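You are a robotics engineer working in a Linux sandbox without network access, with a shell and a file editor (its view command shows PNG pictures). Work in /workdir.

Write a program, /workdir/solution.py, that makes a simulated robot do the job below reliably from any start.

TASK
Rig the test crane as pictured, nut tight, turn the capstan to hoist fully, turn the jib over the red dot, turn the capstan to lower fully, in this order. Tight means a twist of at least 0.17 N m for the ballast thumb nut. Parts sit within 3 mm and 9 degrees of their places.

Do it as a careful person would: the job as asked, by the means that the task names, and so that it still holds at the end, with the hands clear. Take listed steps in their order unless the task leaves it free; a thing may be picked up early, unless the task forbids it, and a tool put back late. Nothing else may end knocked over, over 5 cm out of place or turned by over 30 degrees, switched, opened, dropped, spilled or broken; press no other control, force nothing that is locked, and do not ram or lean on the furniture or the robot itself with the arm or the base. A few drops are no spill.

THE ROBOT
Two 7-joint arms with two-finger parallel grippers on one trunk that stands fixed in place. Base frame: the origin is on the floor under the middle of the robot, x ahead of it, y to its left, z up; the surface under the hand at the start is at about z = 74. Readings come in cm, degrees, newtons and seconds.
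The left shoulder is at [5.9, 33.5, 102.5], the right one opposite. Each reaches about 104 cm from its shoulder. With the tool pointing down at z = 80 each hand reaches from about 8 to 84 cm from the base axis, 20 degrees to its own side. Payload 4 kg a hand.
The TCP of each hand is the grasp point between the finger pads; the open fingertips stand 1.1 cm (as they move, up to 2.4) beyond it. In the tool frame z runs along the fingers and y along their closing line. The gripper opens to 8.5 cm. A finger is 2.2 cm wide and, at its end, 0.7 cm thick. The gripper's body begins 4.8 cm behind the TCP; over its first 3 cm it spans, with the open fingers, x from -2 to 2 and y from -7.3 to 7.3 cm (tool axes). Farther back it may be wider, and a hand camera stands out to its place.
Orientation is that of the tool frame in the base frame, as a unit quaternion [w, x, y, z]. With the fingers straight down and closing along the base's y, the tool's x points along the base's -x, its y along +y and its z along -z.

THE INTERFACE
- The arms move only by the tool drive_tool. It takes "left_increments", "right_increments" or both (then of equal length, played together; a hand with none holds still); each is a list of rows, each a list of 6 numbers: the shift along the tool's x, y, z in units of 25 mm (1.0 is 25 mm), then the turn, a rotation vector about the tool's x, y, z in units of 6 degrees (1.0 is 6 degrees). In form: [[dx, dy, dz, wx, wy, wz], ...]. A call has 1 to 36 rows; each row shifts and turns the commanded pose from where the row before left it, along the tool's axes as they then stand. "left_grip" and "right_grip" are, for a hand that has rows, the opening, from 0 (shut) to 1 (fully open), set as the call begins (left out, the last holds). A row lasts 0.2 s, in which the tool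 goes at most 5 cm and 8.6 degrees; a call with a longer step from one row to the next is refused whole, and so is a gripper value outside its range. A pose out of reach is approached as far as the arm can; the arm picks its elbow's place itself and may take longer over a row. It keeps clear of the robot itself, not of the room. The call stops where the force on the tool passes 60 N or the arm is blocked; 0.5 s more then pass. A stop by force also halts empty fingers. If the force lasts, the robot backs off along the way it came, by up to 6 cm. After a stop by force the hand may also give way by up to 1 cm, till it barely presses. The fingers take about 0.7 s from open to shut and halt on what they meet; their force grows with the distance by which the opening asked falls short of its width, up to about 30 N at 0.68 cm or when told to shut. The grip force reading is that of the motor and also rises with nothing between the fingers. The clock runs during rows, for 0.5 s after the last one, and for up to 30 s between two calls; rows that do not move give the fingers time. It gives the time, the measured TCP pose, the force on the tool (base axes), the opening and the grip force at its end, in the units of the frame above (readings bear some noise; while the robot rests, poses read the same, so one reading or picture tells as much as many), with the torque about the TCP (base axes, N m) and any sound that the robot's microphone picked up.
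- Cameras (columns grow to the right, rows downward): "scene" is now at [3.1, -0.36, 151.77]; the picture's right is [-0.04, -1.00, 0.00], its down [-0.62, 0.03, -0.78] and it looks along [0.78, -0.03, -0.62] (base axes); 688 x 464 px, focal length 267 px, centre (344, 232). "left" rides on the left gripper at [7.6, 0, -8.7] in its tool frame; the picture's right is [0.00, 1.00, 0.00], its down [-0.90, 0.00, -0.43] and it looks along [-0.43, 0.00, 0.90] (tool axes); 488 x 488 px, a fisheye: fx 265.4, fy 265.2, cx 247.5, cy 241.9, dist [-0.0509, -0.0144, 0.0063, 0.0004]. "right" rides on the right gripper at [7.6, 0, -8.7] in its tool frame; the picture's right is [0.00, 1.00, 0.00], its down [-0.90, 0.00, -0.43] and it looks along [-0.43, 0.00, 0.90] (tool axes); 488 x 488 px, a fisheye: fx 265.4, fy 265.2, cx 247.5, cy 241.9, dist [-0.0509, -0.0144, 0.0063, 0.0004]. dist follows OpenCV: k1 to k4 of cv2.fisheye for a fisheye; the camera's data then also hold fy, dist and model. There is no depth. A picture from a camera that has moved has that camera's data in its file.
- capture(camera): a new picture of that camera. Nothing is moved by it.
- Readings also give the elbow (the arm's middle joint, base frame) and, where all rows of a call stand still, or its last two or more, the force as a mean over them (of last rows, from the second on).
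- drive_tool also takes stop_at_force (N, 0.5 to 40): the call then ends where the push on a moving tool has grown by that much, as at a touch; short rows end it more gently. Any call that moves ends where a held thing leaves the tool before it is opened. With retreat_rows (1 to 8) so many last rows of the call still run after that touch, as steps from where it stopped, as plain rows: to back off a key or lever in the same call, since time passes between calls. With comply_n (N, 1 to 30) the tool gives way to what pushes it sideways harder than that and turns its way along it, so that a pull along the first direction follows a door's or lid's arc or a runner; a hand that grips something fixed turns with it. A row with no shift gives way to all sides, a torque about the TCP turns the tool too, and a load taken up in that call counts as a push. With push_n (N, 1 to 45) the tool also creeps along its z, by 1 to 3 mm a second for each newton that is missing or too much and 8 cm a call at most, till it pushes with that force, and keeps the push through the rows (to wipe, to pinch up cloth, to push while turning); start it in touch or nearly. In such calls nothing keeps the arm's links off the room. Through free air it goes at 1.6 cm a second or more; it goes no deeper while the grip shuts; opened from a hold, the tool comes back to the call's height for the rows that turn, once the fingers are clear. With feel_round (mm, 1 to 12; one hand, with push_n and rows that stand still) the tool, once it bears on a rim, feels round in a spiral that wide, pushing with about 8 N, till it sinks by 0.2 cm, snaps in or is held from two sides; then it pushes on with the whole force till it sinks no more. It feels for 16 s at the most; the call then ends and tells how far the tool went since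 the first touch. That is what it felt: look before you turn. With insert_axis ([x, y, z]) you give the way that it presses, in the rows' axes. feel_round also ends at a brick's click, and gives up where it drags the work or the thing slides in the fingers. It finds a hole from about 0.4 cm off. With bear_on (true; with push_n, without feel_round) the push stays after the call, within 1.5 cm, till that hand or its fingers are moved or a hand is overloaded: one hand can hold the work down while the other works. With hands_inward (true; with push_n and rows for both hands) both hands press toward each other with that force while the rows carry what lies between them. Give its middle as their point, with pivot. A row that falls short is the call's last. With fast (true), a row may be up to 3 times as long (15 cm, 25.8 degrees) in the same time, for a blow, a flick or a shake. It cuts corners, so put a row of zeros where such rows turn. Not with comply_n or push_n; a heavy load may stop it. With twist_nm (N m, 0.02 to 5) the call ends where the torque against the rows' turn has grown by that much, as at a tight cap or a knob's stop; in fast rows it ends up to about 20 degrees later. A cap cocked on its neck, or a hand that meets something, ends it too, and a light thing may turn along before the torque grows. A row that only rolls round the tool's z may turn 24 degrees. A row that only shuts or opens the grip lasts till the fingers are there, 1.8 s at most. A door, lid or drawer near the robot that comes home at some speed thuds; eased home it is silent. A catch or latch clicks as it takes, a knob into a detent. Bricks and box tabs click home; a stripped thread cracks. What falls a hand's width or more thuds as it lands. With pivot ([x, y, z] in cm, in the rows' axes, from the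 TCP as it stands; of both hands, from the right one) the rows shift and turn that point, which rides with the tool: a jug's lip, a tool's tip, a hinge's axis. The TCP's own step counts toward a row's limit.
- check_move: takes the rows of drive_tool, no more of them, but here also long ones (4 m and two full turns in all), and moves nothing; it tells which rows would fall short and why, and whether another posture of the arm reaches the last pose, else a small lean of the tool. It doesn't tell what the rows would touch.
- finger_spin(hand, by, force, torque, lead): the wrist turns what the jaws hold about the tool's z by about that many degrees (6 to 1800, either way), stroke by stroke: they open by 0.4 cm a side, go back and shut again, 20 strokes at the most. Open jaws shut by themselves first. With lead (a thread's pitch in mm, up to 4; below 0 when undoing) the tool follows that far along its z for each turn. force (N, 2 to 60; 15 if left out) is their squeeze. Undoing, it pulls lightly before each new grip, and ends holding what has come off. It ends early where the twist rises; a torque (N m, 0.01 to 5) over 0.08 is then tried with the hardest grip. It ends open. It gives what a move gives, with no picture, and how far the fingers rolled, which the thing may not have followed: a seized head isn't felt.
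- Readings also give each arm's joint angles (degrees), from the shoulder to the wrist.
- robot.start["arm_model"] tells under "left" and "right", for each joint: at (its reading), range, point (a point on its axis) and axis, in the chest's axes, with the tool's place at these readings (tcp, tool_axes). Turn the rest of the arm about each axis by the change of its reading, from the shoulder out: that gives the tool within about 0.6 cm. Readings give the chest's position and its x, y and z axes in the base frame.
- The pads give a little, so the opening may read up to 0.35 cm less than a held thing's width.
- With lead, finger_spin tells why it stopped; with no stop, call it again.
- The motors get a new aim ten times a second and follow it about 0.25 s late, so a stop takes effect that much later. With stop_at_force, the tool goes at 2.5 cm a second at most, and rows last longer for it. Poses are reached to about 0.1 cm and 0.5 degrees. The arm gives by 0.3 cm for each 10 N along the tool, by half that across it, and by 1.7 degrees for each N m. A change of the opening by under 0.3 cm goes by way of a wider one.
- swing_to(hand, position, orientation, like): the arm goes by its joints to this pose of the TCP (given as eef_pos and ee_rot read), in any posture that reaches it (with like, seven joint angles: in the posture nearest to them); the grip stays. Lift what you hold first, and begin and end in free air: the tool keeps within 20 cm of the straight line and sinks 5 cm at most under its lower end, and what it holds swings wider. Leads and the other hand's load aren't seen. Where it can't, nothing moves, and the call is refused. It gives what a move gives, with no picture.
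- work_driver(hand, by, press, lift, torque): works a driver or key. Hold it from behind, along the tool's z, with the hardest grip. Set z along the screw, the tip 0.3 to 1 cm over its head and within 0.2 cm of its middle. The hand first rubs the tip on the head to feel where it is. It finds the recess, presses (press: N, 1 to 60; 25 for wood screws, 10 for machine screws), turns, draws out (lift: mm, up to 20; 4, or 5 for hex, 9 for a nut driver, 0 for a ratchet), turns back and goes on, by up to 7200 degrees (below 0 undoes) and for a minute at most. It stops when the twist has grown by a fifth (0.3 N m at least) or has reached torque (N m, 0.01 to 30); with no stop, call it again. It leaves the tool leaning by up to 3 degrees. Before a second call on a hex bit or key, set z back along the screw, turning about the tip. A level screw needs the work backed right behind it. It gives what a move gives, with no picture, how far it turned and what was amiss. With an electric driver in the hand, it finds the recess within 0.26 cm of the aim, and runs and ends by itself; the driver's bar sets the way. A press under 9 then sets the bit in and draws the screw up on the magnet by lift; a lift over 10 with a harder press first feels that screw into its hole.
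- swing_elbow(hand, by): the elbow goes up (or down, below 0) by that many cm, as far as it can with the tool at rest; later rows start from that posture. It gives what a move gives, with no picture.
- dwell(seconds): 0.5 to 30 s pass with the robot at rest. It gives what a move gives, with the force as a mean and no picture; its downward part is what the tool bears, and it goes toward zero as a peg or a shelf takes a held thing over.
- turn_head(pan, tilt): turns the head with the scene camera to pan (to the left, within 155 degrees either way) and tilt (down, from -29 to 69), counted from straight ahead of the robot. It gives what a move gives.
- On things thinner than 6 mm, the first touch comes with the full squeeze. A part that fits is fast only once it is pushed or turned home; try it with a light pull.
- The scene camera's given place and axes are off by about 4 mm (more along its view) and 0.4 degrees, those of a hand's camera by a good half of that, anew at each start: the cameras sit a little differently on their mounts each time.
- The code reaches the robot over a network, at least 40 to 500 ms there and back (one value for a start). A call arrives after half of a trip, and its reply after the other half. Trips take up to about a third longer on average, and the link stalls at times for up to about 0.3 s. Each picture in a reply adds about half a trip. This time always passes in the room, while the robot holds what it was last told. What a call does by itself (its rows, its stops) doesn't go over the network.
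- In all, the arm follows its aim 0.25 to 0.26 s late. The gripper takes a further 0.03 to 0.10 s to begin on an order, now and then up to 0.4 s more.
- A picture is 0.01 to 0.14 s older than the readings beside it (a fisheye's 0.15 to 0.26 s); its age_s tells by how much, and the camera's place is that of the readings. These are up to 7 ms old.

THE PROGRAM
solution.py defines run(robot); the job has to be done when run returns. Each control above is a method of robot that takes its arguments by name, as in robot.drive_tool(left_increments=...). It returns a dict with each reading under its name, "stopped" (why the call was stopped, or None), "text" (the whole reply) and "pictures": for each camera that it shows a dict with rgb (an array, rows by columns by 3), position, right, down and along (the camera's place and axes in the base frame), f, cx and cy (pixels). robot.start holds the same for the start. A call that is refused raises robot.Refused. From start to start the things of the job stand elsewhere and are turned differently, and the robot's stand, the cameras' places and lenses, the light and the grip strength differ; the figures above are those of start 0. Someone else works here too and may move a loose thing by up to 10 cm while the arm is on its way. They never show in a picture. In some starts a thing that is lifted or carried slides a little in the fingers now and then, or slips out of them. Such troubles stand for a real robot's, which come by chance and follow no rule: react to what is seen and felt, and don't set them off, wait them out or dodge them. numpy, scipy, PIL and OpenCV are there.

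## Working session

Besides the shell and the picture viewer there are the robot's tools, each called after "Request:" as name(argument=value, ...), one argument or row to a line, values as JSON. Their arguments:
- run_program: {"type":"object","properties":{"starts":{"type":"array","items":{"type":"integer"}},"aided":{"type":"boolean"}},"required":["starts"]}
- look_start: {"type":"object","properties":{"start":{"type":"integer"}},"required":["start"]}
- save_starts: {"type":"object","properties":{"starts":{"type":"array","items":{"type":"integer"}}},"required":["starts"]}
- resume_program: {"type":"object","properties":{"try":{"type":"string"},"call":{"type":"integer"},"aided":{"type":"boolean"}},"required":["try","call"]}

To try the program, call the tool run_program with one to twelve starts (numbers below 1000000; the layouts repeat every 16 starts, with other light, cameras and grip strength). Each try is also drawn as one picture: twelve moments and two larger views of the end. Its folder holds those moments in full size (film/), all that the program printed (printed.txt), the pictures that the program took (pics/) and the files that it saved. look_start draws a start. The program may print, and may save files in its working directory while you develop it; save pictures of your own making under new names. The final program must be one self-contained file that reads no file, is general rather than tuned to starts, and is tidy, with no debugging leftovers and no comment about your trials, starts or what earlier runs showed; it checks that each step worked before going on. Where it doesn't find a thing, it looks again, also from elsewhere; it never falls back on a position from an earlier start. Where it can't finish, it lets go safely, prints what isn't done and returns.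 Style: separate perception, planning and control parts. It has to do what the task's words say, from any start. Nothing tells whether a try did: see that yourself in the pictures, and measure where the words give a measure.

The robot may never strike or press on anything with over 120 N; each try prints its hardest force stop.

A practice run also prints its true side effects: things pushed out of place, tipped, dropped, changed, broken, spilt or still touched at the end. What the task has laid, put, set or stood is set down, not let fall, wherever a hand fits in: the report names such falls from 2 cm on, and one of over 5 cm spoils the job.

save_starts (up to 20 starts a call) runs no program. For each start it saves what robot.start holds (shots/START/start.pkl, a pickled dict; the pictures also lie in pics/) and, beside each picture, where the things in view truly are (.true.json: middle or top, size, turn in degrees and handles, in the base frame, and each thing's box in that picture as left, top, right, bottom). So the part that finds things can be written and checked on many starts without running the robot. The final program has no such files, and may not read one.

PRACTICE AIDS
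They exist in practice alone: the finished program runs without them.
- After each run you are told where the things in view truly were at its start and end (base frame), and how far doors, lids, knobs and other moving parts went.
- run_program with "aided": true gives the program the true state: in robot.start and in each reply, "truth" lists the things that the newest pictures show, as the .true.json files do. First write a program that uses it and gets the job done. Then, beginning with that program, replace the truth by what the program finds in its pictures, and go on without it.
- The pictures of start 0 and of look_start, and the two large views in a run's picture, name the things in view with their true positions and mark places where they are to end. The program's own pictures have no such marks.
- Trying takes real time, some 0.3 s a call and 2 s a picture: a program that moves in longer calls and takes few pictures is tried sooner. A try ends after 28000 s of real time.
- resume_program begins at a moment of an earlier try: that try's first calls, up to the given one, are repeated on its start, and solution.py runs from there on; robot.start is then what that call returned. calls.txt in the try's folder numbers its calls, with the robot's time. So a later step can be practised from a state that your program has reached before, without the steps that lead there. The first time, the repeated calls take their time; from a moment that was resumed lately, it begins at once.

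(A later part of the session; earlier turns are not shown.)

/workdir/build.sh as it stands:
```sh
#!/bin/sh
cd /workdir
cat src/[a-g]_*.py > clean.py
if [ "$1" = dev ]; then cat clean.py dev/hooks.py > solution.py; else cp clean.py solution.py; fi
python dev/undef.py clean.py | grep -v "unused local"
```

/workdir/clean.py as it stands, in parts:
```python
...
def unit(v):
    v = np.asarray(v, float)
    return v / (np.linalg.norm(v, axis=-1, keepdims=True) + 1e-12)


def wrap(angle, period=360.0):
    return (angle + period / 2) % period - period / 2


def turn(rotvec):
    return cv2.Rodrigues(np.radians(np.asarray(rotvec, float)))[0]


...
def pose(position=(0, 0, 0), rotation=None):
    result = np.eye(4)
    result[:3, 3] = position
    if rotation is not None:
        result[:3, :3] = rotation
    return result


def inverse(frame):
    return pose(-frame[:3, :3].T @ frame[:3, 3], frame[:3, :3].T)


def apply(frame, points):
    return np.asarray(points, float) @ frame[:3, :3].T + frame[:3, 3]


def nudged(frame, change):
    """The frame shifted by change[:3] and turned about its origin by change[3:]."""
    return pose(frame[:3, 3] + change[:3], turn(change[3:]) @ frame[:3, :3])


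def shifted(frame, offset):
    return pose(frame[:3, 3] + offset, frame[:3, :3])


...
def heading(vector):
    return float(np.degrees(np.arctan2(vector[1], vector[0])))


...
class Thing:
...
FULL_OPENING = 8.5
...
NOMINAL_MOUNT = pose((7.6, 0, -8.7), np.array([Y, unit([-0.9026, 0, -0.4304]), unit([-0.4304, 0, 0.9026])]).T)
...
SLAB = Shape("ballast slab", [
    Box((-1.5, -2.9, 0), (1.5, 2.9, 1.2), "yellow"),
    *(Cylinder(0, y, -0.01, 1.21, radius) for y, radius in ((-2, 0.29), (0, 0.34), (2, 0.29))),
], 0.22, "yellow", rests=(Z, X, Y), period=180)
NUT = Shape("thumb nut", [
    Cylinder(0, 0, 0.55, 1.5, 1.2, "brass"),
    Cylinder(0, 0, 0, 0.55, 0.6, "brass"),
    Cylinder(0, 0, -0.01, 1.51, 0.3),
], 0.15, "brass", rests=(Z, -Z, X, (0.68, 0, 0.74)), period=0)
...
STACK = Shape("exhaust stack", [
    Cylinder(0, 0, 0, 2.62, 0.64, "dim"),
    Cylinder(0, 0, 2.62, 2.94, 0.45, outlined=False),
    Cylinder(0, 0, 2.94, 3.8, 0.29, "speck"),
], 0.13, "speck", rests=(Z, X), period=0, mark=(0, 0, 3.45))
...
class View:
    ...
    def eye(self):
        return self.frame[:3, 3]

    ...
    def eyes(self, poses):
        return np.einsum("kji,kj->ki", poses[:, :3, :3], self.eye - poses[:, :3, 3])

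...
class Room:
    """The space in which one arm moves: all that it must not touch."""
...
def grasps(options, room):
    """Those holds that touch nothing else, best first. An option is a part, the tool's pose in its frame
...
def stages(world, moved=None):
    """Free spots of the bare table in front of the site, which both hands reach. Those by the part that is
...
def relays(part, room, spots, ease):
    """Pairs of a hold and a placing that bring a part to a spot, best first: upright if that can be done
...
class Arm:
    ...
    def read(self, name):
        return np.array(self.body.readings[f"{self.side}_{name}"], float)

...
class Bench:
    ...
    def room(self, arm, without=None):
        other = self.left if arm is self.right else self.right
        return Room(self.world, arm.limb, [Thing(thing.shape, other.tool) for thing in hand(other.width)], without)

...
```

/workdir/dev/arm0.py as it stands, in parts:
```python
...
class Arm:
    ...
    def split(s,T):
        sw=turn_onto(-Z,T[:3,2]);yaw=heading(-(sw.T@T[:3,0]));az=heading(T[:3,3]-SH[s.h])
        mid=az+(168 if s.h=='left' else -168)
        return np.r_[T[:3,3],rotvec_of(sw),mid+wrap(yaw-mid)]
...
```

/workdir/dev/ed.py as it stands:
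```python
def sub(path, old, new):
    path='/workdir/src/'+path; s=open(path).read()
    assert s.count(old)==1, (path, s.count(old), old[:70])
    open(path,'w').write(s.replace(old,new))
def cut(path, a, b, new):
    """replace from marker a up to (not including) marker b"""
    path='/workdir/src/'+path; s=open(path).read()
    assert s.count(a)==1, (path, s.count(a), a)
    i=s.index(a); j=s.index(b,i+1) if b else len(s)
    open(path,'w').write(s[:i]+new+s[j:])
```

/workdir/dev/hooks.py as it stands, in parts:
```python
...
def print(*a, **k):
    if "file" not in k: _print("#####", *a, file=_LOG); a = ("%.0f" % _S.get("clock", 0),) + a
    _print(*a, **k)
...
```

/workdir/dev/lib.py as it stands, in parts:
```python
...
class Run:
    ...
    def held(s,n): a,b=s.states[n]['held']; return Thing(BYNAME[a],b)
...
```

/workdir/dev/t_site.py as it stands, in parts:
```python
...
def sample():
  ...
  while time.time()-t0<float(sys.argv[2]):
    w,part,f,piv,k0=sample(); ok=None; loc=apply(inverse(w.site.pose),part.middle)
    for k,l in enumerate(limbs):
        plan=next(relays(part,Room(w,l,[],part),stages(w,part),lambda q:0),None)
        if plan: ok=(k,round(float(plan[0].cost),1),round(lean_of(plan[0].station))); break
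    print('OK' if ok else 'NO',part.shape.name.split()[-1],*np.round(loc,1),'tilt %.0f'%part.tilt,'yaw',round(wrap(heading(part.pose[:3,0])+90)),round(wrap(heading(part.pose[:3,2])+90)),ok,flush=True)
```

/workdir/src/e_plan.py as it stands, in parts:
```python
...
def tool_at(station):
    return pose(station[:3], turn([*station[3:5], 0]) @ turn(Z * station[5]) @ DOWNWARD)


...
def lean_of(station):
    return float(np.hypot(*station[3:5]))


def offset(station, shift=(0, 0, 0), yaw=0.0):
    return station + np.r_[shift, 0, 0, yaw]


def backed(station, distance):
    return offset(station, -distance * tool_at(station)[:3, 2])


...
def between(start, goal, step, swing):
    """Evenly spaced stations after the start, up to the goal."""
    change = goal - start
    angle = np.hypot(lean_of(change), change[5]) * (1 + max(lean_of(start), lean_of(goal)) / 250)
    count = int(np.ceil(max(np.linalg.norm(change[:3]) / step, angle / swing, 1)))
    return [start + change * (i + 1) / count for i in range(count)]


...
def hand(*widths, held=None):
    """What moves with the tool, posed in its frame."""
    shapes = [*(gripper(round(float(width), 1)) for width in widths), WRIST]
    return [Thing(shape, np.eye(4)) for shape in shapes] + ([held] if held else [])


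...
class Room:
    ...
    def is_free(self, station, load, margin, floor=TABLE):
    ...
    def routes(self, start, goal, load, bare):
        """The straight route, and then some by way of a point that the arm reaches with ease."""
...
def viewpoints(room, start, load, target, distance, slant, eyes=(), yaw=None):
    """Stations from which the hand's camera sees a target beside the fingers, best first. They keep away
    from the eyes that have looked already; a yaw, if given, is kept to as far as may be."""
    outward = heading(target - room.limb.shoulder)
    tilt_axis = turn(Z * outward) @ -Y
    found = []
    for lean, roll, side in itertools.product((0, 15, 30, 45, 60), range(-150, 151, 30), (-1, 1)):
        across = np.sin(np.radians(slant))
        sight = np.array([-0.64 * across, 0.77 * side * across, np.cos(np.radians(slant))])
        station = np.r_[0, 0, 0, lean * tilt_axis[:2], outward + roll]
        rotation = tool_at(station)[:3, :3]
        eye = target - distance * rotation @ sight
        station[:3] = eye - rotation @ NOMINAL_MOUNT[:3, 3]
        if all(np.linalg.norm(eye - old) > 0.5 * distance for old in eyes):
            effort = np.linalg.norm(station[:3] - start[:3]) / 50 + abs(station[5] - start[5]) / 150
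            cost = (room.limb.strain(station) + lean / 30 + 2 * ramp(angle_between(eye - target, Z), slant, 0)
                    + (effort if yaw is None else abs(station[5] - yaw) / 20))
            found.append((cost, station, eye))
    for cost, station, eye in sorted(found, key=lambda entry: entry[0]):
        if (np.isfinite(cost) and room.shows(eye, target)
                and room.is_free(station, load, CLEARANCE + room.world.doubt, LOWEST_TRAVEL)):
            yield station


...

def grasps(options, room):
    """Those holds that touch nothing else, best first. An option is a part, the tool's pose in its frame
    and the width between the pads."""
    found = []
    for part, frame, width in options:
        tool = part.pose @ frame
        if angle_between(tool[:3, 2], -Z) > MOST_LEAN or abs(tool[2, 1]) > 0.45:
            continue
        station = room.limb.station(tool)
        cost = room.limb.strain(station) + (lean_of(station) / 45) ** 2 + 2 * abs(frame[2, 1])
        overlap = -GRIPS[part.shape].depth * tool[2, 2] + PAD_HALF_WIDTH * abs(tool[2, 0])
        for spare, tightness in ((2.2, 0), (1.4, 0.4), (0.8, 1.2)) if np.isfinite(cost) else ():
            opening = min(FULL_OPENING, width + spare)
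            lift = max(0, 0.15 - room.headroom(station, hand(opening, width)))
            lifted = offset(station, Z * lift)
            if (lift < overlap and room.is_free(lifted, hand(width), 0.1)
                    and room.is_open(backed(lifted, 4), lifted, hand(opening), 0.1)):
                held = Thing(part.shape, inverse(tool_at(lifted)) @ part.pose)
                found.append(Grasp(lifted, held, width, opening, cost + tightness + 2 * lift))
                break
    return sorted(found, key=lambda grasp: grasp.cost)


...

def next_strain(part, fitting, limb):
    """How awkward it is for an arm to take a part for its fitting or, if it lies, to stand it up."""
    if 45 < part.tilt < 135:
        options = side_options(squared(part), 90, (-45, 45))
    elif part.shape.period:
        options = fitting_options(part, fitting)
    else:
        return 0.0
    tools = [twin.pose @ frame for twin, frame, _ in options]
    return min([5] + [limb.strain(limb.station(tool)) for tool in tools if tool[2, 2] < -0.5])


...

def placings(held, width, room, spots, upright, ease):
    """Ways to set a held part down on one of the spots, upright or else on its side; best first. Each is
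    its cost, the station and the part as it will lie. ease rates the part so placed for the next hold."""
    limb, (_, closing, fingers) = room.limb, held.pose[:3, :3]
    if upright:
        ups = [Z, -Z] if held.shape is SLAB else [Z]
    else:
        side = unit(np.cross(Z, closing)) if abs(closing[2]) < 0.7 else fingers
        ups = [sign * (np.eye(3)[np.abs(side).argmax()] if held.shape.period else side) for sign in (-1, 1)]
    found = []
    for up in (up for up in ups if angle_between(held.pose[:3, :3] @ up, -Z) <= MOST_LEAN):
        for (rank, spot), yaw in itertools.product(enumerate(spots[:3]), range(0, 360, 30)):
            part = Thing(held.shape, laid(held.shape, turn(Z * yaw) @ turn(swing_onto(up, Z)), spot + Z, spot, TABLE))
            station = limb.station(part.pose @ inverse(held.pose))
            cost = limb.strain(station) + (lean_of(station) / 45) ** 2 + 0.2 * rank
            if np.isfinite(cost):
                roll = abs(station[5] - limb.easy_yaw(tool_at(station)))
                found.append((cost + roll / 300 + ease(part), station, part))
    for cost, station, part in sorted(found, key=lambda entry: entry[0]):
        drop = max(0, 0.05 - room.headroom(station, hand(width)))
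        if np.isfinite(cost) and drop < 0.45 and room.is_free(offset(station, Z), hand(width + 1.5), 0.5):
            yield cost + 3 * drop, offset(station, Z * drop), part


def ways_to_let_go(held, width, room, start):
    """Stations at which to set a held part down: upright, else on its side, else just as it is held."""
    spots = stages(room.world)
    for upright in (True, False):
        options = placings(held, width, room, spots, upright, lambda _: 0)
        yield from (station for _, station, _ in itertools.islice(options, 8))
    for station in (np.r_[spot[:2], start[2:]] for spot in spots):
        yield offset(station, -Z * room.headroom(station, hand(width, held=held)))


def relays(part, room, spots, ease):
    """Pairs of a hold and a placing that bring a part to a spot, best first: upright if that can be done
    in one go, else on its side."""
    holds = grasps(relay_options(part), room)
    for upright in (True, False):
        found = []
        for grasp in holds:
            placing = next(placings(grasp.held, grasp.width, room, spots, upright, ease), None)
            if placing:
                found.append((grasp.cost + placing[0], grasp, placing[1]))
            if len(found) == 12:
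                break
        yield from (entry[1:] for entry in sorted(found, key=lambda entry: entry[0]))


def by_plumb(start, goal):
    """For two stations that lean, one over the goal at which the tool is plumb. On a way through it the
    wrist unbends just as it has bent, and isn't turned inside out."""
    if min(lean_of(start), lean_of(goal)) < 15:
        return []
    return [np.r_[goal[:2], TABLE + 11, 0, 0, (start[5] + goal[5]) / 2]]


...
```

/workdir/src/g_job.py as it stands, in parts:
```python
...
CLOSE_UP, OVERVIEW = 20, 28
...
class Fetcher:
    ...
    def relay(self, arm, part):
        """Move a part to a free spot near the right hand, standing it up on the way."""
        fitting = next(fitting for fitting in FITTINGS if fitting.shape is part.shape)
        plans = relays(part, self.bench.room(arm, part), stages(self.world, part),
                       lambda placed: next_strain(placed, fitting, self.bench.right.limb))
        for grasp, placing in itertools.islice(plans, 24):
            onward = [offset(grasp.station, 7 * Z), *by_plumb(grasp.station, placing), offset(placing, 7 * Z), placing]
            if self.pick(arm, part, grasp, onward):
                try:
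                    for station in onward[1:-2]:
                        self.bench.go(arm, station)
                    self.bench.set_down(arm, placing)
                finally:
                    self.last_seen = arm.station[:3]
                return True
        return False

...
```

View /workdir/pics/a.png

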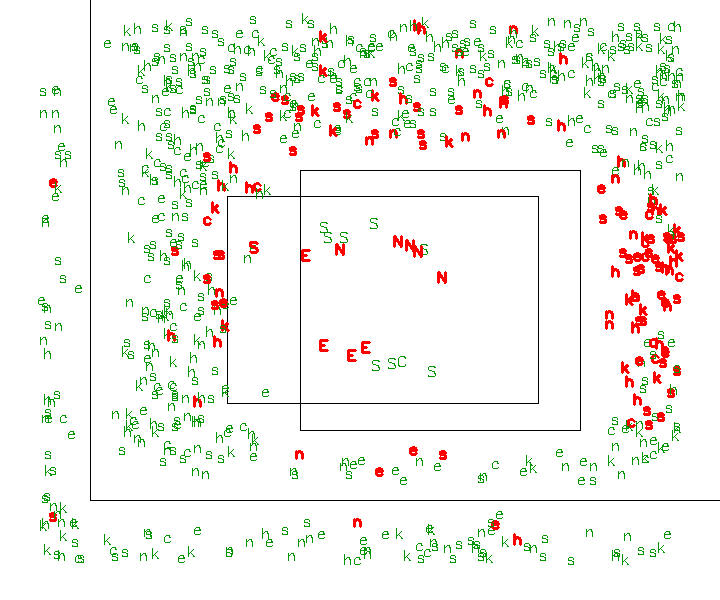

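```bash
cd /workdir && export OMP_NUM_THREADS=1 OPENBLAS_NUM_THREADS=1 && cat > dev/t_site2.py <<'E'
import sys
exec(open('/workdir/dev/t_site.py').read().split("if __name__")[0])
def vary(options,changes):
    return [(p,f@pose(c[:3],turn(c[3:])),wd) for p,f,wd in options if (p.pose@f)[2,2]<-.2 for c in np.array(changes,float)]
t0=time.time()
while time.time()-t0<float(sys.argv[2]):
    w,part,f,piv,k0=sample(); loc=apply(inverse(w.site.pose),part.middle)
    if loc[0]>5: continue
    rooms=[Room(w,l,[],part) for l in limbs]
    base=relay_options
    def ok(opts):
        global relay_options
        relay_options=lambda p:opts
        try: return int(any(next(relays(part,r,stages(w,part),lambda q:0),None) for r in rooms))
        finally: relay_options=base
    O=base(part)
    if ok(O): print('OK'); continue
    s=1.6 if part.shape.period else 0.6
    res=[ok(vary(O,c)) for c in ([(s,0,0,0,0,0),(-s,0,0,0,0,0)],[(0,0,0,0,0,15),(0,0,0,0,0,-15)],[(0,0,0,12,0,0),(0,0,0,-12,0,0)],[(0,0,-.4 if part.shape in(SLAB,NUT,STACK) else -.8,0,0,0)])]
    al=any(res) or ok(vary(O,[(a,0,0,b,0,c) for a in(-s,0,s) for b in(-12,0,12) for c in(-15,0,15)]))
    print('NO',part.shape.name.split()[-1],*np.round(loc,1),'tilt %.0f'%part.tilt,'yaw',round(wrap(heading(part.pose[:3,0])+90)),round(wrap(heading(part.pose[:3,2])+90)),'grasps',[len(grasps(O,r)) for r in rooms],res,int(al),flush=True)
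E
(python3 dev/t_site2.py 1 200 > /tmp/s1.txt &); python3 dev/t_site2.py 2 200 > /tmp/s2.txt; sleep 15; cat /tmp/s1.txt /tmp/s2.txt > /tmp/s.txt; grep -c OK /tmp/s.txt; grep NO /tmp/s.txt | sort -k2,2 -k4,4n
```

```text
898
NO cab -11.7 -0.2 -3.4 tilt 0 yaw -132 -132 grasps [0, 0] [0, 0, 0, 0] 0
NO cab -12.2 2.9 -3.5 tilt 90 yaw 40 40 grasps [0, 0] [0, 0, 0, 0] 0
NO cab -11.7 4.0 -4.1 tilt 90 yaw 145 -125 grasps [0, 0] [0, 0, 0, 0] 0
NO cab -9.2 5.7 -3.5 tilt 90 yaw 115 -65 grasps [0, 0] [0, 0, 0, 0] 0
NO cab -11.7 7.6 -3.4 tilt 180 yaw -55 -55 grasps [1, 1] [0, 0, 0, 0] 0
NO cab 3.9 8.8 -3.5 tilt 90 yaw 30 -150 grasps [0, 0] [0, 0, 0, 0] 0
NO cab -4.2 9.8 -3.4 tilt 180 yaw 179 179 grasps [4, 0] [0, 0, 0, 0] 0
NO cab -13.7 10.6 -3.4 tilt 180 yaw 147 147 grasps [12, 1] [0, 0, 0, 0] 0
NO cab 2.4 10.9 -3.4 tilt 180 yaw -51 -51 grasps [3, 0] [0, 0, 0, 0] 0
NO hood 3.8 -12.0 -5.3 tilt 168 yaw -173 -173 grasps [2, 0] [0, 0, 0, 0] 0
NO hood -12.2 -5.1 -2.9 tilt 90 yaw -62 118 grasps [0, 0] [0, 0, 0, 0] 0
NO hood -11.2 -2.1 -4.1 tilt 90 yaw -26 64 grasps [0, 0] [0, 0, 0, 0] 0
NO hood -13.5 -1.8 -4.1 tilt 90 yaw 54 -36 grasps [0, 0] [0, 0, 0, 0] 0
NO hood -12.8 -1.7 -2.9 tilt 90 yaw -108 72 grasps [0, 0] [0, 0, 0, 0] 0
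NO hood -11.9 1.7 -4.1 tilt 90 yaw 41 -49 grasps [0, 0] [0, 0, 0, 0] 0
NO hood -13.3 4.5 -4.0 tilt 168 yaw -134 -134 grasps [1, 0] [0, 0, 0, 0] 0
NO hood -9.6 5.6 -3.8 tilt 0 yaw -60 -60 grasps [0, 0] [0, 0, 0, 0] 0
NO hood -11.0 5.7 -4.1 tilt 90 yaw 163 73 grasps [0, 0] [0, 0, 0, 0] 0
NO hood -10.4 6.6 -3.8 tilt 0 yaw -45 -45 grasps [0, 0] [0, 0, 0, 0] 0
NO hood 0.5 9.0 -3.8 tilt 0 yaw 146 146 grasps [0, 0] [0, 0, 0, 0] 0
NO hood 2.3 9.4 -4.1 tilt 90 yaw -117 -27 grasps [0, 0] [0, 0, 0, 0] 0
NO hood -12.6 9.6 -4.1 tilt 90 yaw 139 49 grasps [0, 0] [0, 0, 0, 0] 0
NO hood 3.1 9.8 -4.1 tilt 90 yaw 38 128 grasps [0, 0] [0, 0, 0, 0] 0
NO hood -1.9 10.0 -4.0 tilt 168 yaw -50 -50 grasps [2, 0] [0, 0, 0, 0] 0
NO hood 0.8 10.9 -4.0 tilt 168 yaw 16 16 grasps [2, 0] [0, 0, 0, 0] 0
NO knob -10.8 -1.3 -3.9 tilt 90 yaw 57 -123 grasps [0, 0] [0, 0, 0, 0] 0
NO knob -4.3 3.5 0.9 tilt 0 yaw 22 22 grasps [0, 0] [0, 0, 0, 0] 0
NO knob -11.3 4.6 -3.9 tilt 90 yaw -51 129 grasps [0, 0] [0, 0, 0, 0] 0
NO knob -8.7 6.3 -3.9 tilt 90 yaw -33 147 grasps [0, 0] [0, 0, 0, 0] 0
NO knob 0.4 7.9 -3.9 tilt 90 yaw -97 83 grasps [0, 0] [0, 0, 0, 0] 0
NO knob 0.1 8.1 -3.9 tilt 90 yaw 69 -111 grasps [0, 0] [0, 0, 0, 0] 0
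NO knob -5.4 8.4 -4.5 tilt 180 yaw -88 -88 grasps [0, 0] [0, 0, 0, 0] 0
NO knob -5.2 8.9 -4.5 tilt 0 yaw 70 70 grasps [0, 0] [0, 0, 0, 0] 0
NO knob -0.0 9.0 -4.5 tilt 180 yaw -9 -9 grasps [3, 0] [0, 0, 0, 0] 0
NO knob -6.3 9.4 -4.5 tilt 0 yaw 134 134 grasps [0, 0] [0, 0, 0, 0] 0
NO knob -3.3 10.2 -4.5 tilt 180 yaw 4 4 grasps [4, 0] [0, 0, 0, 0] 0
NO knob 2.7 11.3 -4.5 tilt 180 yaw 63 63 grasps [8, 0] [0, 0, 0, 0] 0
NO knob -5.9 11.4 -4.5 tilt 180 yaw -92 -92 grasps [8, 0] [0, 0, 0, 0] 0
NO knob -3.7 11.9 -4.5 tilt 180 yaw 67 67 grasps [9, 0] [0, 0, 0, 0] 0
NO knob -5.9 13.1 -4.5 tilt 180 yaw -150 -150 grasps [26, 0] [0, 0, 0, 0] 0
NO knob -1.2 13.7 -4.5 tilt 180 yaw -114 -114 grasps [16, 0] [0, 0, 0, 0] 0
NO nut -4.2 -11.1 -5.5 tilt 90 yaw 123 -57 grasps [0, 0] [0, 0, 0, 0] 0
NO nut -7.1 -7.7 -4.4 tilt 43 yaw 0 -180 grasps [0, 0] [0, 0, 0, 0] 0
NO nut -11.1 0.4 -4.2 tilt 90 yaw 58 -122 grasps [0, 0] [0, 0, 0, 0] 0
NO nut -0.0 1.1 1.2 tilt 90 yaw 23 -157 grasps [0, 0] [0, 0, 0, 0] 0
NO nut -1.2 2.4 0.8 tilt 0 yaw 39 39 grasps [0, 0] [0, 0, 0, 0] 0
NO nut -5.1 2.5 0.8 tilt 0 yaw 136 136 grasps [0, 0] [0, 0, 0, 0] 0
NO nut -1.6 2.7 0.8 tilt 0 yaw 161 161 grasps [0, 0] [0, 0, 0, 0] 0
NO nut -2.2 2.9 1.0 tilt 43 yaw 168 -12 grasps [0, 0] [0, 0, 0, 0] 0
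NO nut -1.3 3.0 1.0 tilt 43 yaw -140 40 grasps [0, 0] [0, 0, 0, 0] 0
NO nut -3.6 8.0 -4.2 tilt 90 yaw 37 -143 grasps [0, 0] [0, 0, 0, 0] 0
NO nut 2.1 8.0 -4.6 tilt 180 yaw 173 173 grasps [1, 0] [0, 0, 0, 0] 0
NO nut 1.2 8.2 -4.6 tilt 180 yaw 90 90 grasps [1, 0] [0, 0, 0, 0] 0
NO nut -2.4 8.3 -4.6 tilt 0 yaw -69 -69 grasps [0, 0] [0, 0, 0, 0] 0
NO nut 3.0 8.3 -4.6 tilt 0 yaw 139 139 grasps [0, 0] [0, 0, 0, 0] 0
NO nut 1.8 10.3 -4.6 tilt 180 yaw -130 -130 grasps [6, 0] [0, 0, 0, 0] 0
NO nut 0.9 12.3 -4.6 tilt 180 yaw 138 138 grasps [12, 0] [0, 0, 0, 0] 0
NO nut -3.4 12.4 -4.6 tilt 180 yaw -106 -106 grasps [23, 0] [0, 0, 0, 0] 0
NO nut -1.9 13.3 -4.6 tilt 180 yaw 8 8 grasps [11, 2] [0, 0, 0, 0] 0
NO nut -1.0 13.5 -4.6 tilt 180 yaw 40 40 grasps [14, 3] [0, 0, 0, 0] 0
NO nut 3.6 13.5 -4.6 tilt 180 yaw 164 164 grasps [28, 0] [0, 0, 0, 0] 0
NO slab -19.4 -10.8 -6.1 tilt 0 yaw 48 48 grasps [0, 0] [0, 0, 0, 0] 0
NO slab 0.1 -7.7 -3.9 tilt 90 yaw -98 82 grasps [0, 0] [0, 0, 0, 0] 0
NO slab -11.3 -0.2 -3.9 tilt 90 yaw 143 -37 grasps [0, 0] [0, 0, 0, 0] 0
NO slab -11.1 -0.1 -3.9 tilt 90 yaw -34 146 grasps [0, 0] [0, 0, 0, 0] 0
NO slab -11.7 1.1 -3.9 tilt 90 yaw -118 62 grasps [0, 0] [0, 0, 0, 0] 0
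NO slab -11.4 1.4 -4.8 tilt 0 yaw -24 -24 grasps [0, 0] [0, 0, 0, 0] 0
NO slab -11.0 2.3 -4.8 tilt 0 yaw 130 130 grasps [0, 0] [0, 0, 0, 0] 0
NO slab -11.2 2.3 -4.8 tilt 0 yaw -141 -141 grasps [0, 0] [0, 0, 0, 0] 0
NO slab -13.3 2.5 -3.9 tilt 90 yaw -44 136 grasps [0, 0] [0, 0, 0, 0] 0
NO slab -9.4 2.6 2.9 tilt 90 yaw -86 -176 grasps [0, 0] [0, 0, 0, 0] 0
NO slab -12.8 2.7 -4.8 tilt 0 yaw -43 -43 grasps [0, 0] [0, 0, 0, 0] 0
NO slab -13.2 3.6 -4.8 tilt 0 yaw -40 -40 grasps [0, 0] [0, 0, 0, 0] 0
NO slab -12.6 4.3 -4.8 tilt 0 yaw 43 43 grasps [0, 0] [0, 0, 0, 0] 0
NO slab -10.5 5.7 -4.8 tilt 0 yaw -54 -54 grasps [0, 0] [0, 0, 0, 0] 0
NO slab -8.6 6.6 -3.9 tilt 90 yaw 11 -169 grasps [0, 0] [0, 0, 0, 0] 0
NO slab -11.7 7.2 -4.8 tilt 0 yaw 54 54 grasps [0, 0] [0, 0, 0, 0] 0
NO slab -7.4 7.5 -2.5 tilt 90 yaw 52 -38 grasps [0, 0] [0, 0, 0, 0] 0
NO slab -0.9 7.8 -2.5 tilt 90 yaw -155 115 grasps [0, 0] [0, 0, 0, 0] 0
NO slab -1.0 8.3 -2.5 tilt 90 yaw 22 -68 grasps [0, 0] [0, 0, 0, 0] 0
NO slab -3.3 8.3 -3.9 tilt 90 yaw -73 107 grasps [0, 0] [0, 0, 0, 0] 0
NO slab -11.1 8.4 -3.9 tilt 90 yaw -27 153 grasps [0, 0] [0, 0, 0, 0] 0
NO slab -9.2 8.6 -4.8 tilt 0 yaw -142 -142 grasps [0, 0] [0, 0, 0, 0] 0
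NO slab -4.0 8.7 -3.9 tilt 90 yaw 125 -55 grasps [0, 0] [0, 0, 0, 0] 0
NO slab 4.5 9.0 -3.9 tilt 90 yaw -45 135 grasps [0, 0] [0, 0, 0, 0] 0
NO slab -7.1 9.2 -3.9 tilt 90 yaw -57 123 grasps [0, 0] [0, 0, 0, 0] 0
NO slab -8.6 9.2 -4.8 tilt 0 yaw 144 144 grasps [0, 0] [0, 0, 0, 0] 0
NO slab -4.7 9.3 -4.8 tilt 0 yaw 58 58 grasps [0, 0] [0, 0, 0, 0] 0
NO slab -7.0 9.5 -4.8 tilt 0 yaw 67 67 grasps [0, 0] [0, 0, 0, 0] 0
NO slab 0.9 9.5 -4.8 tilt 0 yaw -52 -52 grasps [0, 0] [0, 0, 0, 0] 0
NO slab 1.9 9.5 -4.8 tilt 0 yaw -47 -47 grasps [0, 0] [0, 0, 0, 0] 0
NO slab -1.2 9.7 -4.8 tilt 0 yaw -138 -138 grasps [0, 0] [0, 0, 0, 0] 0
NO slab -5.2 9.7 -4.8 tilt 0 yaw 125 125 grasps [0, 0] [0, 0, 0, 0] 0
NO slab -2.8 9.9 -4.8 tilt 0 yaw 68 68 grasps [0, 0] [0, 0, 0, 0] 0
NO slab -7.8 10.0 -4.8 tilt 0 yaw -125 -125 grasps [0, 0] [0, 0, 0, 0] 0
NO slab 3.2 10.0 -4.8 tilt 0 yaw 126 126 grasps [0, 0] [0, 0, 0, 0] 0
NO slab -1.2 10.5 -4.8 tilt 0 yaw -62 -62 grasps [0, 0] [0, 0, 0, 0] 0
NO slab -2.4 10.9 -4.8 tilt 0 yaw -123 -123 grasps [0, 0] [0, 0, 0, 0] 0
NO stack 2.7 -11.2 -6.0 tilt 90 yaw -16 164 grasps [0, 0] [0, 0, 0, 0] 0
NO stack -3.1 -8.6 -4.7 tilt 90 yaw 145 -35 grasps [0, 0] [0, 0, 0, 0] 0
NO stack -4.9 -7.6 -3.5 tilt 0 yaw -16 -16 grasps [0, 0] [0, 0, 0, 0] 0
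NO stack -1.4 -7.5 -3.5 tilt 0 yaw 41 41 grasps [0, 0] [0, 0, 0, 0] 0
NO stack 3.8 -7.4 -4.7 tilt 90 yaw -168 12 grasps [0, 0] [0, 0, 0, 0] 0
NO stack 0.2 -3.2 0.6 tilt 90 yaw -123 57 grasps [0, 0] [0, 0, 0, 0] 0
NO stack -4.5 -2.8 1.9 tilt 0 yaw 103 103 grasps [0, 0] [0, 0, 0, 0] 0
NO stack -3.8 -2.4 1.9 tilt 0 yaw 73 73 grasps [0, 0] [0, 0, 0, 0] 0
NO stack -5.9 -2.3 1.9 tilt 0 yaw 107 107 grasps [0, 0] [0, 0, 0, 0] 0
NO stack -10.9 -0.1 -4.7 tilt 90 yaw 52 -128 grasps [0, 0] [0, 0, 0, 0] 0
NO stack -6.4 0.1 1.9 tilt 0 yaw 28 28 grasps [0, 0] [0, 0, 0, 0] 0
NO stack -6.8 2.2 1.9 tilt 0 yaw 125 125 grasps [0, 0] [0, 0, 0, 0] 0
NO stack -1.7 2.9 1.9 tilt 0 yaw 109 109 grasps [0, 0] [0, 0, 0, 0] 0
NO stack -7.8 3.1 -3.5 tilt 0 yaw 78 78 grasps [0, 0] [0, 0, 0, 0] 0
NO stack -19.4 5.9 -6.0 tilt 90 yaw -141 39 grasps [0, 0] [0, 0, 0, 0] 0
NO stack -3.6 9.6 -4.7 tilt 90 yaw 40 -140 grasps [0, 0] [0, 0, 0, 0] 0
NO stack -8.3 10.2 -4.7 tilt 90 yaw 55 -125 grasps [0, 0] [0, 0, 0, 0] 0
```

```bash
cd /workdir && export OMP_NUM_THREADS=1 OPENBLAS_NUM_THREADS=1 && python3 - <<'E'
s=open('dev/t_site2.py').read()
s=s.replace("        global relay_options\n        relay_options=lambda p:opts","        import lib; lib.relay_options=lambda p:opts").replace("finally: relay_options=base","finally: lib.relay_options=base")
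s=s.replace("    s=1.6 if","    if any(grasps(O,r) for r in rooms): print('GRASPONLY'); continue\n    s=1.6 if")
open('dev/t_site2.py','w').write(s)
E
(python3 dev/t_site2.py 1 200 > /tmp/s1.txt &); python3 dev/t_site2.py 2 200 > /tmp/s2.txt; sleep 15; cat /tmp/s1.txt /tmp/s2.txt > /tmp/s.txt; cut -d' ' -f1 /tmp/s.txt | sort | uniq -c; grep NO /tmp/s.txt | sed 's/.*\] \[/[/' | sort | uniq -c; grep "NO.* 0$" /tmp/s.txt | cut -d' ' -f2-7 | sort | tr '\n' ';'
```

```text
     15 GRASPONLY
     76 NO
    701 OK
      9 [0, 0, 0, 0] 0
     10 [0, 0, 0, 0] 1
      5 [0, 0, 1, 0] 1
      1 [0, 0, 1, 1] 1
      1 [0, 1, 0, 0] 1
      4 [0, 1, 1, 0] 1
      2 [0, 1, 1, 1] 1
      9 [1, 0, 0, 0] 1
      2 [1, 0, 1, 0] 1
      2 [1, 0, 1, 1] 1
      8 [1, 1, 0, 0] 1
      4 [1, 1, 0, 1] 1
      5 [1, 1, 1, 0] 1
     14 [1, 1, 1, 1] 1
hood -11.0 5.7 -4.1 tilt 90;hood 2.3 9.4 -4.1 tilt 90;knob -5.4 8.4 -4.5 tilt 180;nut -1.2 2.4 0.8 tilt 0;nut -2.2 2.9 1.0 tilt 43;nut -5.1 2.5 0.8 tilt 0;stack -5.9 -2.3 1.9 tilt 0;stack -6.8 2.2 1.9 tilt 0;stack -7.8 3.1 -3.5 tilt 0;
```

```bash
cd /workdir && export OMP_NUM_THREADS=1 OPENBLAS_NUM_THREADS=1 && cat > /tmp/x.py <<'E'
from ed import *
sub('e_plan.py','''def grasps(options, room):
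    """Those holds that touch nothing else, best first. An option is a part, the tool's pose in its frame
    and the width between the pads."""''','''def grasps(options, room, wider=0.0):
    """Those holds that touch nothing else, best first. An option is a part as the fingers will hold it, the
    tool's pose in its frame and the width between the pads."""''')
sub('e_plan.py','opening = min(FULL_OPENING, width + spare)','opening = min(FULL_OPENING, width + spare + wider)')
sub('e_plan.py','''def next_strain(part, fitting, limb):''','''def cramped_options(options, skews):
    """Holds for tight places: off the part's middle, and askew by these rolls and yaws, which the closing
    fingers take out by turning the part."""
    for (part, frame, width), side, (roll, yaw) in itertools.product(options, (-1, 0, 1), skews):
        tool = part.pose @ frame
        if tool[2, 2] < 0:
            along = unit(np.cross(Z, tool[:3, 1]))
            shift = side * (1.5 if part.shape.period else 0.6) * along
            around = pose(part.middle + shift)
            turned = Thing(part.shape, nudged(around, np.r_[0, 0, 0, roll * along + yaw * Z]) @ inverse(around) @ part.pose)
            yield turned, inverse(part.pose) @ shifted(tool, shift), width


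def relay_holds(part, room):
    """Lists of holds by which a part can be moved: the plain ones, and then ever more cramped ones."""
    options = relay_options(part)
    yield grasps(options, room)
    yield grasps(cramped_options(options, [(0, 0)]), room)
    yield grasps(cramped_options(options, [(-8, 0), (8, 0)]), room)
    yield grasps(cramped_options(options, itertools.product((-8, 0, 8), (-15, 15))), room, 0.5)


def next_strain(part, fitting, limb):''')
sub('e_plan.py','''            turned = Thing(part.shape, nudged(around, np.r_[0, 0, 0, roll * along + yaw * Z]) @ inverse(around) @ part.pose)
            yield turned, inverse(part.pose) @ shifted(tool, shift), width
''','''            skew = nudged(around, np.r_[0, 0, 0, roll * along + yaw * Z]) @ inverse(around)
            yield Thing(part.shape, skew @ part.pose), inverse(part.pose) @ shifted(tool, shift), width
''')
cut('e_plan.py','def placings(held','    found = []\n    for up in (up for up','''def ways_up(held):
    """Lists of the directions in a held part that may point up once it is set down: for it to stand upright,
    to lie on its side, and to rest in any way at all."""
    shape, (_, closing, fingers) = held.shape, held.pose[:3, :3]
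    side = unit(np.cross(Z, closing)) if abs(closing[2]) < 0.7 else fingers
    side = np.eye(3)[np.abs(side).argmax()] if shape.period else side
    if shape is SLAB:
        return [Z, -Z], [side, -side], [*shape.rests, *-shape.rests]
    return [Z], [side, -side], shape.rests


def placings(held, width, room, spots, ups, ease):
    """Ways to set a held part down on one of the spots with one of these directions up; best first. Each is
    its cost, the station and the part as it will lie. ease rates the part so placed for the next hold."""
    limb = room.limb
''')
sub('e_plan.py','''    limb = room.limb
    found = []
''','''    limb, found = room.limb, []
''')
sub('e_plan.py','''    """Stations at which to set a held part down: upright, else on its side, else just as it is held."""''','''    """Stations at which to set a held part down so that it rests, or else just as it is held."""''')
sub('e_plan.py','''    for upright in (True, False):
        options = placings(held, width, room, spots, upright, lambda _: 0)''','''    for ups in ways_up(held):
        options = placings(held, width, room, spots, ups, lambda _: 0)''')
cut('e_plan.py','def relays(part','def by_plumb','''def relays(part, room, spots, ease):
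    """Pairs of a hold and a placing that bring a part to a spot, best first: upright if that can be done
    in one go, else on its side, else as it lies."""
    for holds in relay_holds(part, room):
        for choice in range(3):
            found = []
            for grasp in holds:
                placing = next(placings(grasp.held, grasp.width, room, spots, ways_up(grasp.held)[choice], ease), None)
                if placing:
                    found.append((grasp.cost + placing[0], grasp, placing[1]))
                if len(found) == 12:
                    break
            yield from (entry[1:] for entry in sorted(found, key=lambda entry: entry[0]))


''')
sub('g_job.py','for grasp, placing in itertools.islice(plans, 24):','for grasp, placing in plans:')
E
PYTHONPATH=dev python3 /tmp/x.py; ./build.sh dev
python3 - <<'E'
s=open('dev/t_site.py').read()
s=s.replace('''        plan=next(relays(part,Room(w,l,[],part),stages(w,part),lambda q:0),None)
        if plan: ok=(k,round(float(plan[0].cost),1),round(lean_of(plan[0].station))); break''','''        t1=time.time(); room=Room(w,l,[]); start=np.array([34,42*(2*k-1),104,0,0,0.]); eyes=[]
        for _ in range(2):
            s=next(viewpoints(room,start,hand(1.0),part.middle,CLOSE_UP,26,eyes),None)
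            if s is not None: eyes.append((tool_at(s)@NOMINAL_MOUNT)[:3,3]); start=s
        why.append(len(eyes))
        if len(eyes)<(2 if part.shape is STACK else 1): continue
        free=Room(w,l,[],part)
        for i,(g,pl) in enumerate(relays(part,free,stages(w,part),lambda q:0)):
            if any(room.routes(start,backed(g.station,4),hand(1.0,g.opening),hand(g.opening))):
                up=offset(g.station,7*Z); load=hand(g.width,held=g.held)
                out=all(free.is_free(s,load,-0.05,0) for s in between(offset(g.station,.5*Z),up,.5,6))
                ok=(k,i,round(float(g.cost),1),round(lean_of(g.station)),'%.0fs'%(time.time()-t1),'' if out else 'BLOCKED_UP'); break
            why.append('r')
        if ok: break''').replace("ok=None; loc=apply(inverse(w.site.pose),part.middle)","ok=None; why=[]; loc=apply(inverse(w.site.pose),part.middle)\n    if loc[0]>5: continue").replace(",ok,flush",",ok,why[:4],flush")
open('dev/t_site.py','w').write(s)
E
(python3 dev/t_site.py 1 240 > /tmp/s1.txt &); python3 dev/t_site.py 2 240 > /tmp/s2.txt; sleep 20; cat /tmp/s1.txt /tmp/s2.txt > /tmp/s.txt; cut -d' ' -f1 /tmp/s.txt | sort | uniq -c; grep -c BLOCKED /tmp/s.txt; grep NO /tmp/s.txt | sort | head -30; grep BLOCKED /tmp/s.txt | sort | head -30
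```

```text
unused globals ['run']
long lines []
     10 NO
    940 OK
106
NO hood -11.0 5.7 -4.1 tilt 90 yaw 163 73 None [2, 2]
NO hood 2.3 9.4 -4.1 tilt 90 yaw -117 -27 None [2, 2]
NO nut -1.2 2.4 0.8 tilt 0 yaw 39 39 None [2, 2]
NO nut -2.2 2.9 1.0 tilt 43 yaw 168 -12 None [2, 2]
NO nut -5.1 2.5 0.8 tilt 0 yaw 136 136 None [2, 2]
NO stack -1.7 2.9 1.9 tilt 0 yaw 109 109 None [2, 2]
NO stack -5.9 -2.3 1.9 tilt 0 yaw 107 107 None [2, 2]
NO stack -6.4 0.1 1.9 tilt 0 yaw 28 28 None [2, 2]
NO stack -6.8 2.2 1.9 tilt 0 yaw 125 125 None [2, 2]
NO stack -7.8 3.1 -3.5 tilt 0 yaw 78 78 None [0, 0]
OK cab -10.7 -6.6 -3.5 tilt 90 yaw 167 167 (0, 0, 1.9, 50, '0s', 'BLOCKED_UP') [2]
OK cab -11.1 -5.7 -3.4 tilt 0 yaw 167 167 (0, 0, 1.0, 30, '0s', 'BLOCKED_UP') [2]
OK cab -11.2 6.8 -3.4 tilt 0 yaw 106 106 (0, 0, 0.0, 0, '0s', 'BLOCKED_UP') [2]
OK cab -11.6 4.0 -4.1 tilt 90 yaw 76 -14 (0, 0, 0.2, 20, '0s', 'BLOCKED_UP') [2]
OK cab -11.7 -0.2 -3.4 tilt 0 yaw -132 -132 (0, 0, 1.2, 50, '0s', 'BLOCKED_UP') [2]
OK cab -11.7 4.0 -4.1 tilt 90 yaw 145 -125 (0, 0, 3.8, 0, '0s', 'BLOCKED_UP') [2]
OK cab -12.2 2.9 -3.5 tilt 90 yaw 40 40 (0, 0, 2.0, 60, '0s', 'BLOCKED_UP') [2]
OK cab -12.3 5.8 -3.4 tilt 0 yaw -24 -24 (0, 0, 0.5, 0, '0s', 'BLOCKED_UP') [2]
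OK cab -12.5 -1.0 -3.5 tilt 90 yaw 133 -47 (0, 0, 4.1, 60, '0s', 'BLOCKED_UP') [2]
OK cab -12.5 -3.1 -3.4 tilt 0 yaw -68 -68 (0, 0, 0.0, 10, '0s', 'BLOCKED_UP') [2]
OK cab -13.4 -4.3 -3.5 tilt 90 yaw 90 -90 (0, 0, 1.3, 50, '0s', 'BLOCKED_UP') [2]
OK cab -13.5 -4.2 -3.4 tilt 0 yaw 145 145 (0, 0, 0.0, 10, '0s', 'BLOCKED_UP') [2]
OK cab -8.6 -7.6 -3.4 tilt 0 yaw 139 139 (0, 0, 0.2, 20, '0s', 'BLOCKED_UP') [2]
OK cab -9.2 -6.0 -3.5 tilt 90 yaw -8 172 (0, 0, 2.0, 0, '0s', 'BLOCKED_UP') [2]
OK cab -9.2 5.7 -3.5 tilt 90 yaw 115 -65 (0, 0, 0.2, 10, '0s', 'BLOCKED_UP') [2]
OK cab -9.9 -6.3 -3.4 tilt 0 yaw -57 -57 (0, 0, 0.2, 20, '0s', 'BLOCKED_UP') [2]
OK hood -10.4 6.6 -3.8 tilt 0 yaw -45 -45 (0, 0, 0.9, 8, '1s', 'BLOCKED_UP') [2]
OK hood -10.8 -6.9 -3.8 tilt 0 yaw 96 96 (0, 0, 0.4, 30, '0s', 'BLOCKED_UP') [2]
OK hood -11.1 -0.9 -3.8 tilt 0 yaw 6 6 (0, 0, 0.4, 30, '0s', 'BLOCKED_UP') [2]
OK hood -11.2 -0.5 -3.8 tilt 0 yaw -120 -120 (0, 0, 3.1, 60, '1s', 'BLOCKED_UP') [2]
OK hood -11.2 -2.1 -4.1 tilt 90 yaw -26 64 (0, 0, 0.9, 40, '0s', 'BLOCKED_UP') [2]
OK hood -11.5 0.5 -3.8 tilt 0 yaw 127 127 (0, 0, 3.7, 60, '0s', 'BLOCKED_UP') [2]
OK hood -11.6 -1.6 -3.8 tilt 0 yaw -133 -133 (0, 0, 2.8, 60, '0s', 'BLOCKED_UP') [2]
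OK hood -11.8 3.2 -4.1 tilt 90 yaw -76 -166 (0, 0, 1.6, 50, '0s', 'BLOCKED_UP') [2]
OK hood -11.9 1.7 -4.1 tilt 90 yaw 41 -49 (0, 0, 0.3, 14, '1s', 'BLOCKED_UP') [2]
OK hood -11.9 5.5 -4.1 tilt 90 yaw -69 21 (0, 0, 0.9, 40, '0s', 'BLOCKED_UP') [2]
OK hood -12.0 -0.4 -3.8 tilt 0 yaw 49 49 (0, 0, 2.8, 60, '0s', 'BLOCKED_UP') [2]
OK hood -12.0 -4.9 -4.0 tilt 168 yaw -65 -65 (0, 0, 3.0, 51, '0s', 'BLOCKED_UP') [2]
OK hood -12.2 -1.3 -3.8 tilt 0 yaw 131 131 (0, 0, 1.5, 50, '0s', 'BLOCKED_UP') [2]
OK hood -12.2 -5.1 -2.9 tilt 90 yaw -62 118 (0, 0, 2.5, 40, '0s', 'BLOCKED_UP') [2]
```

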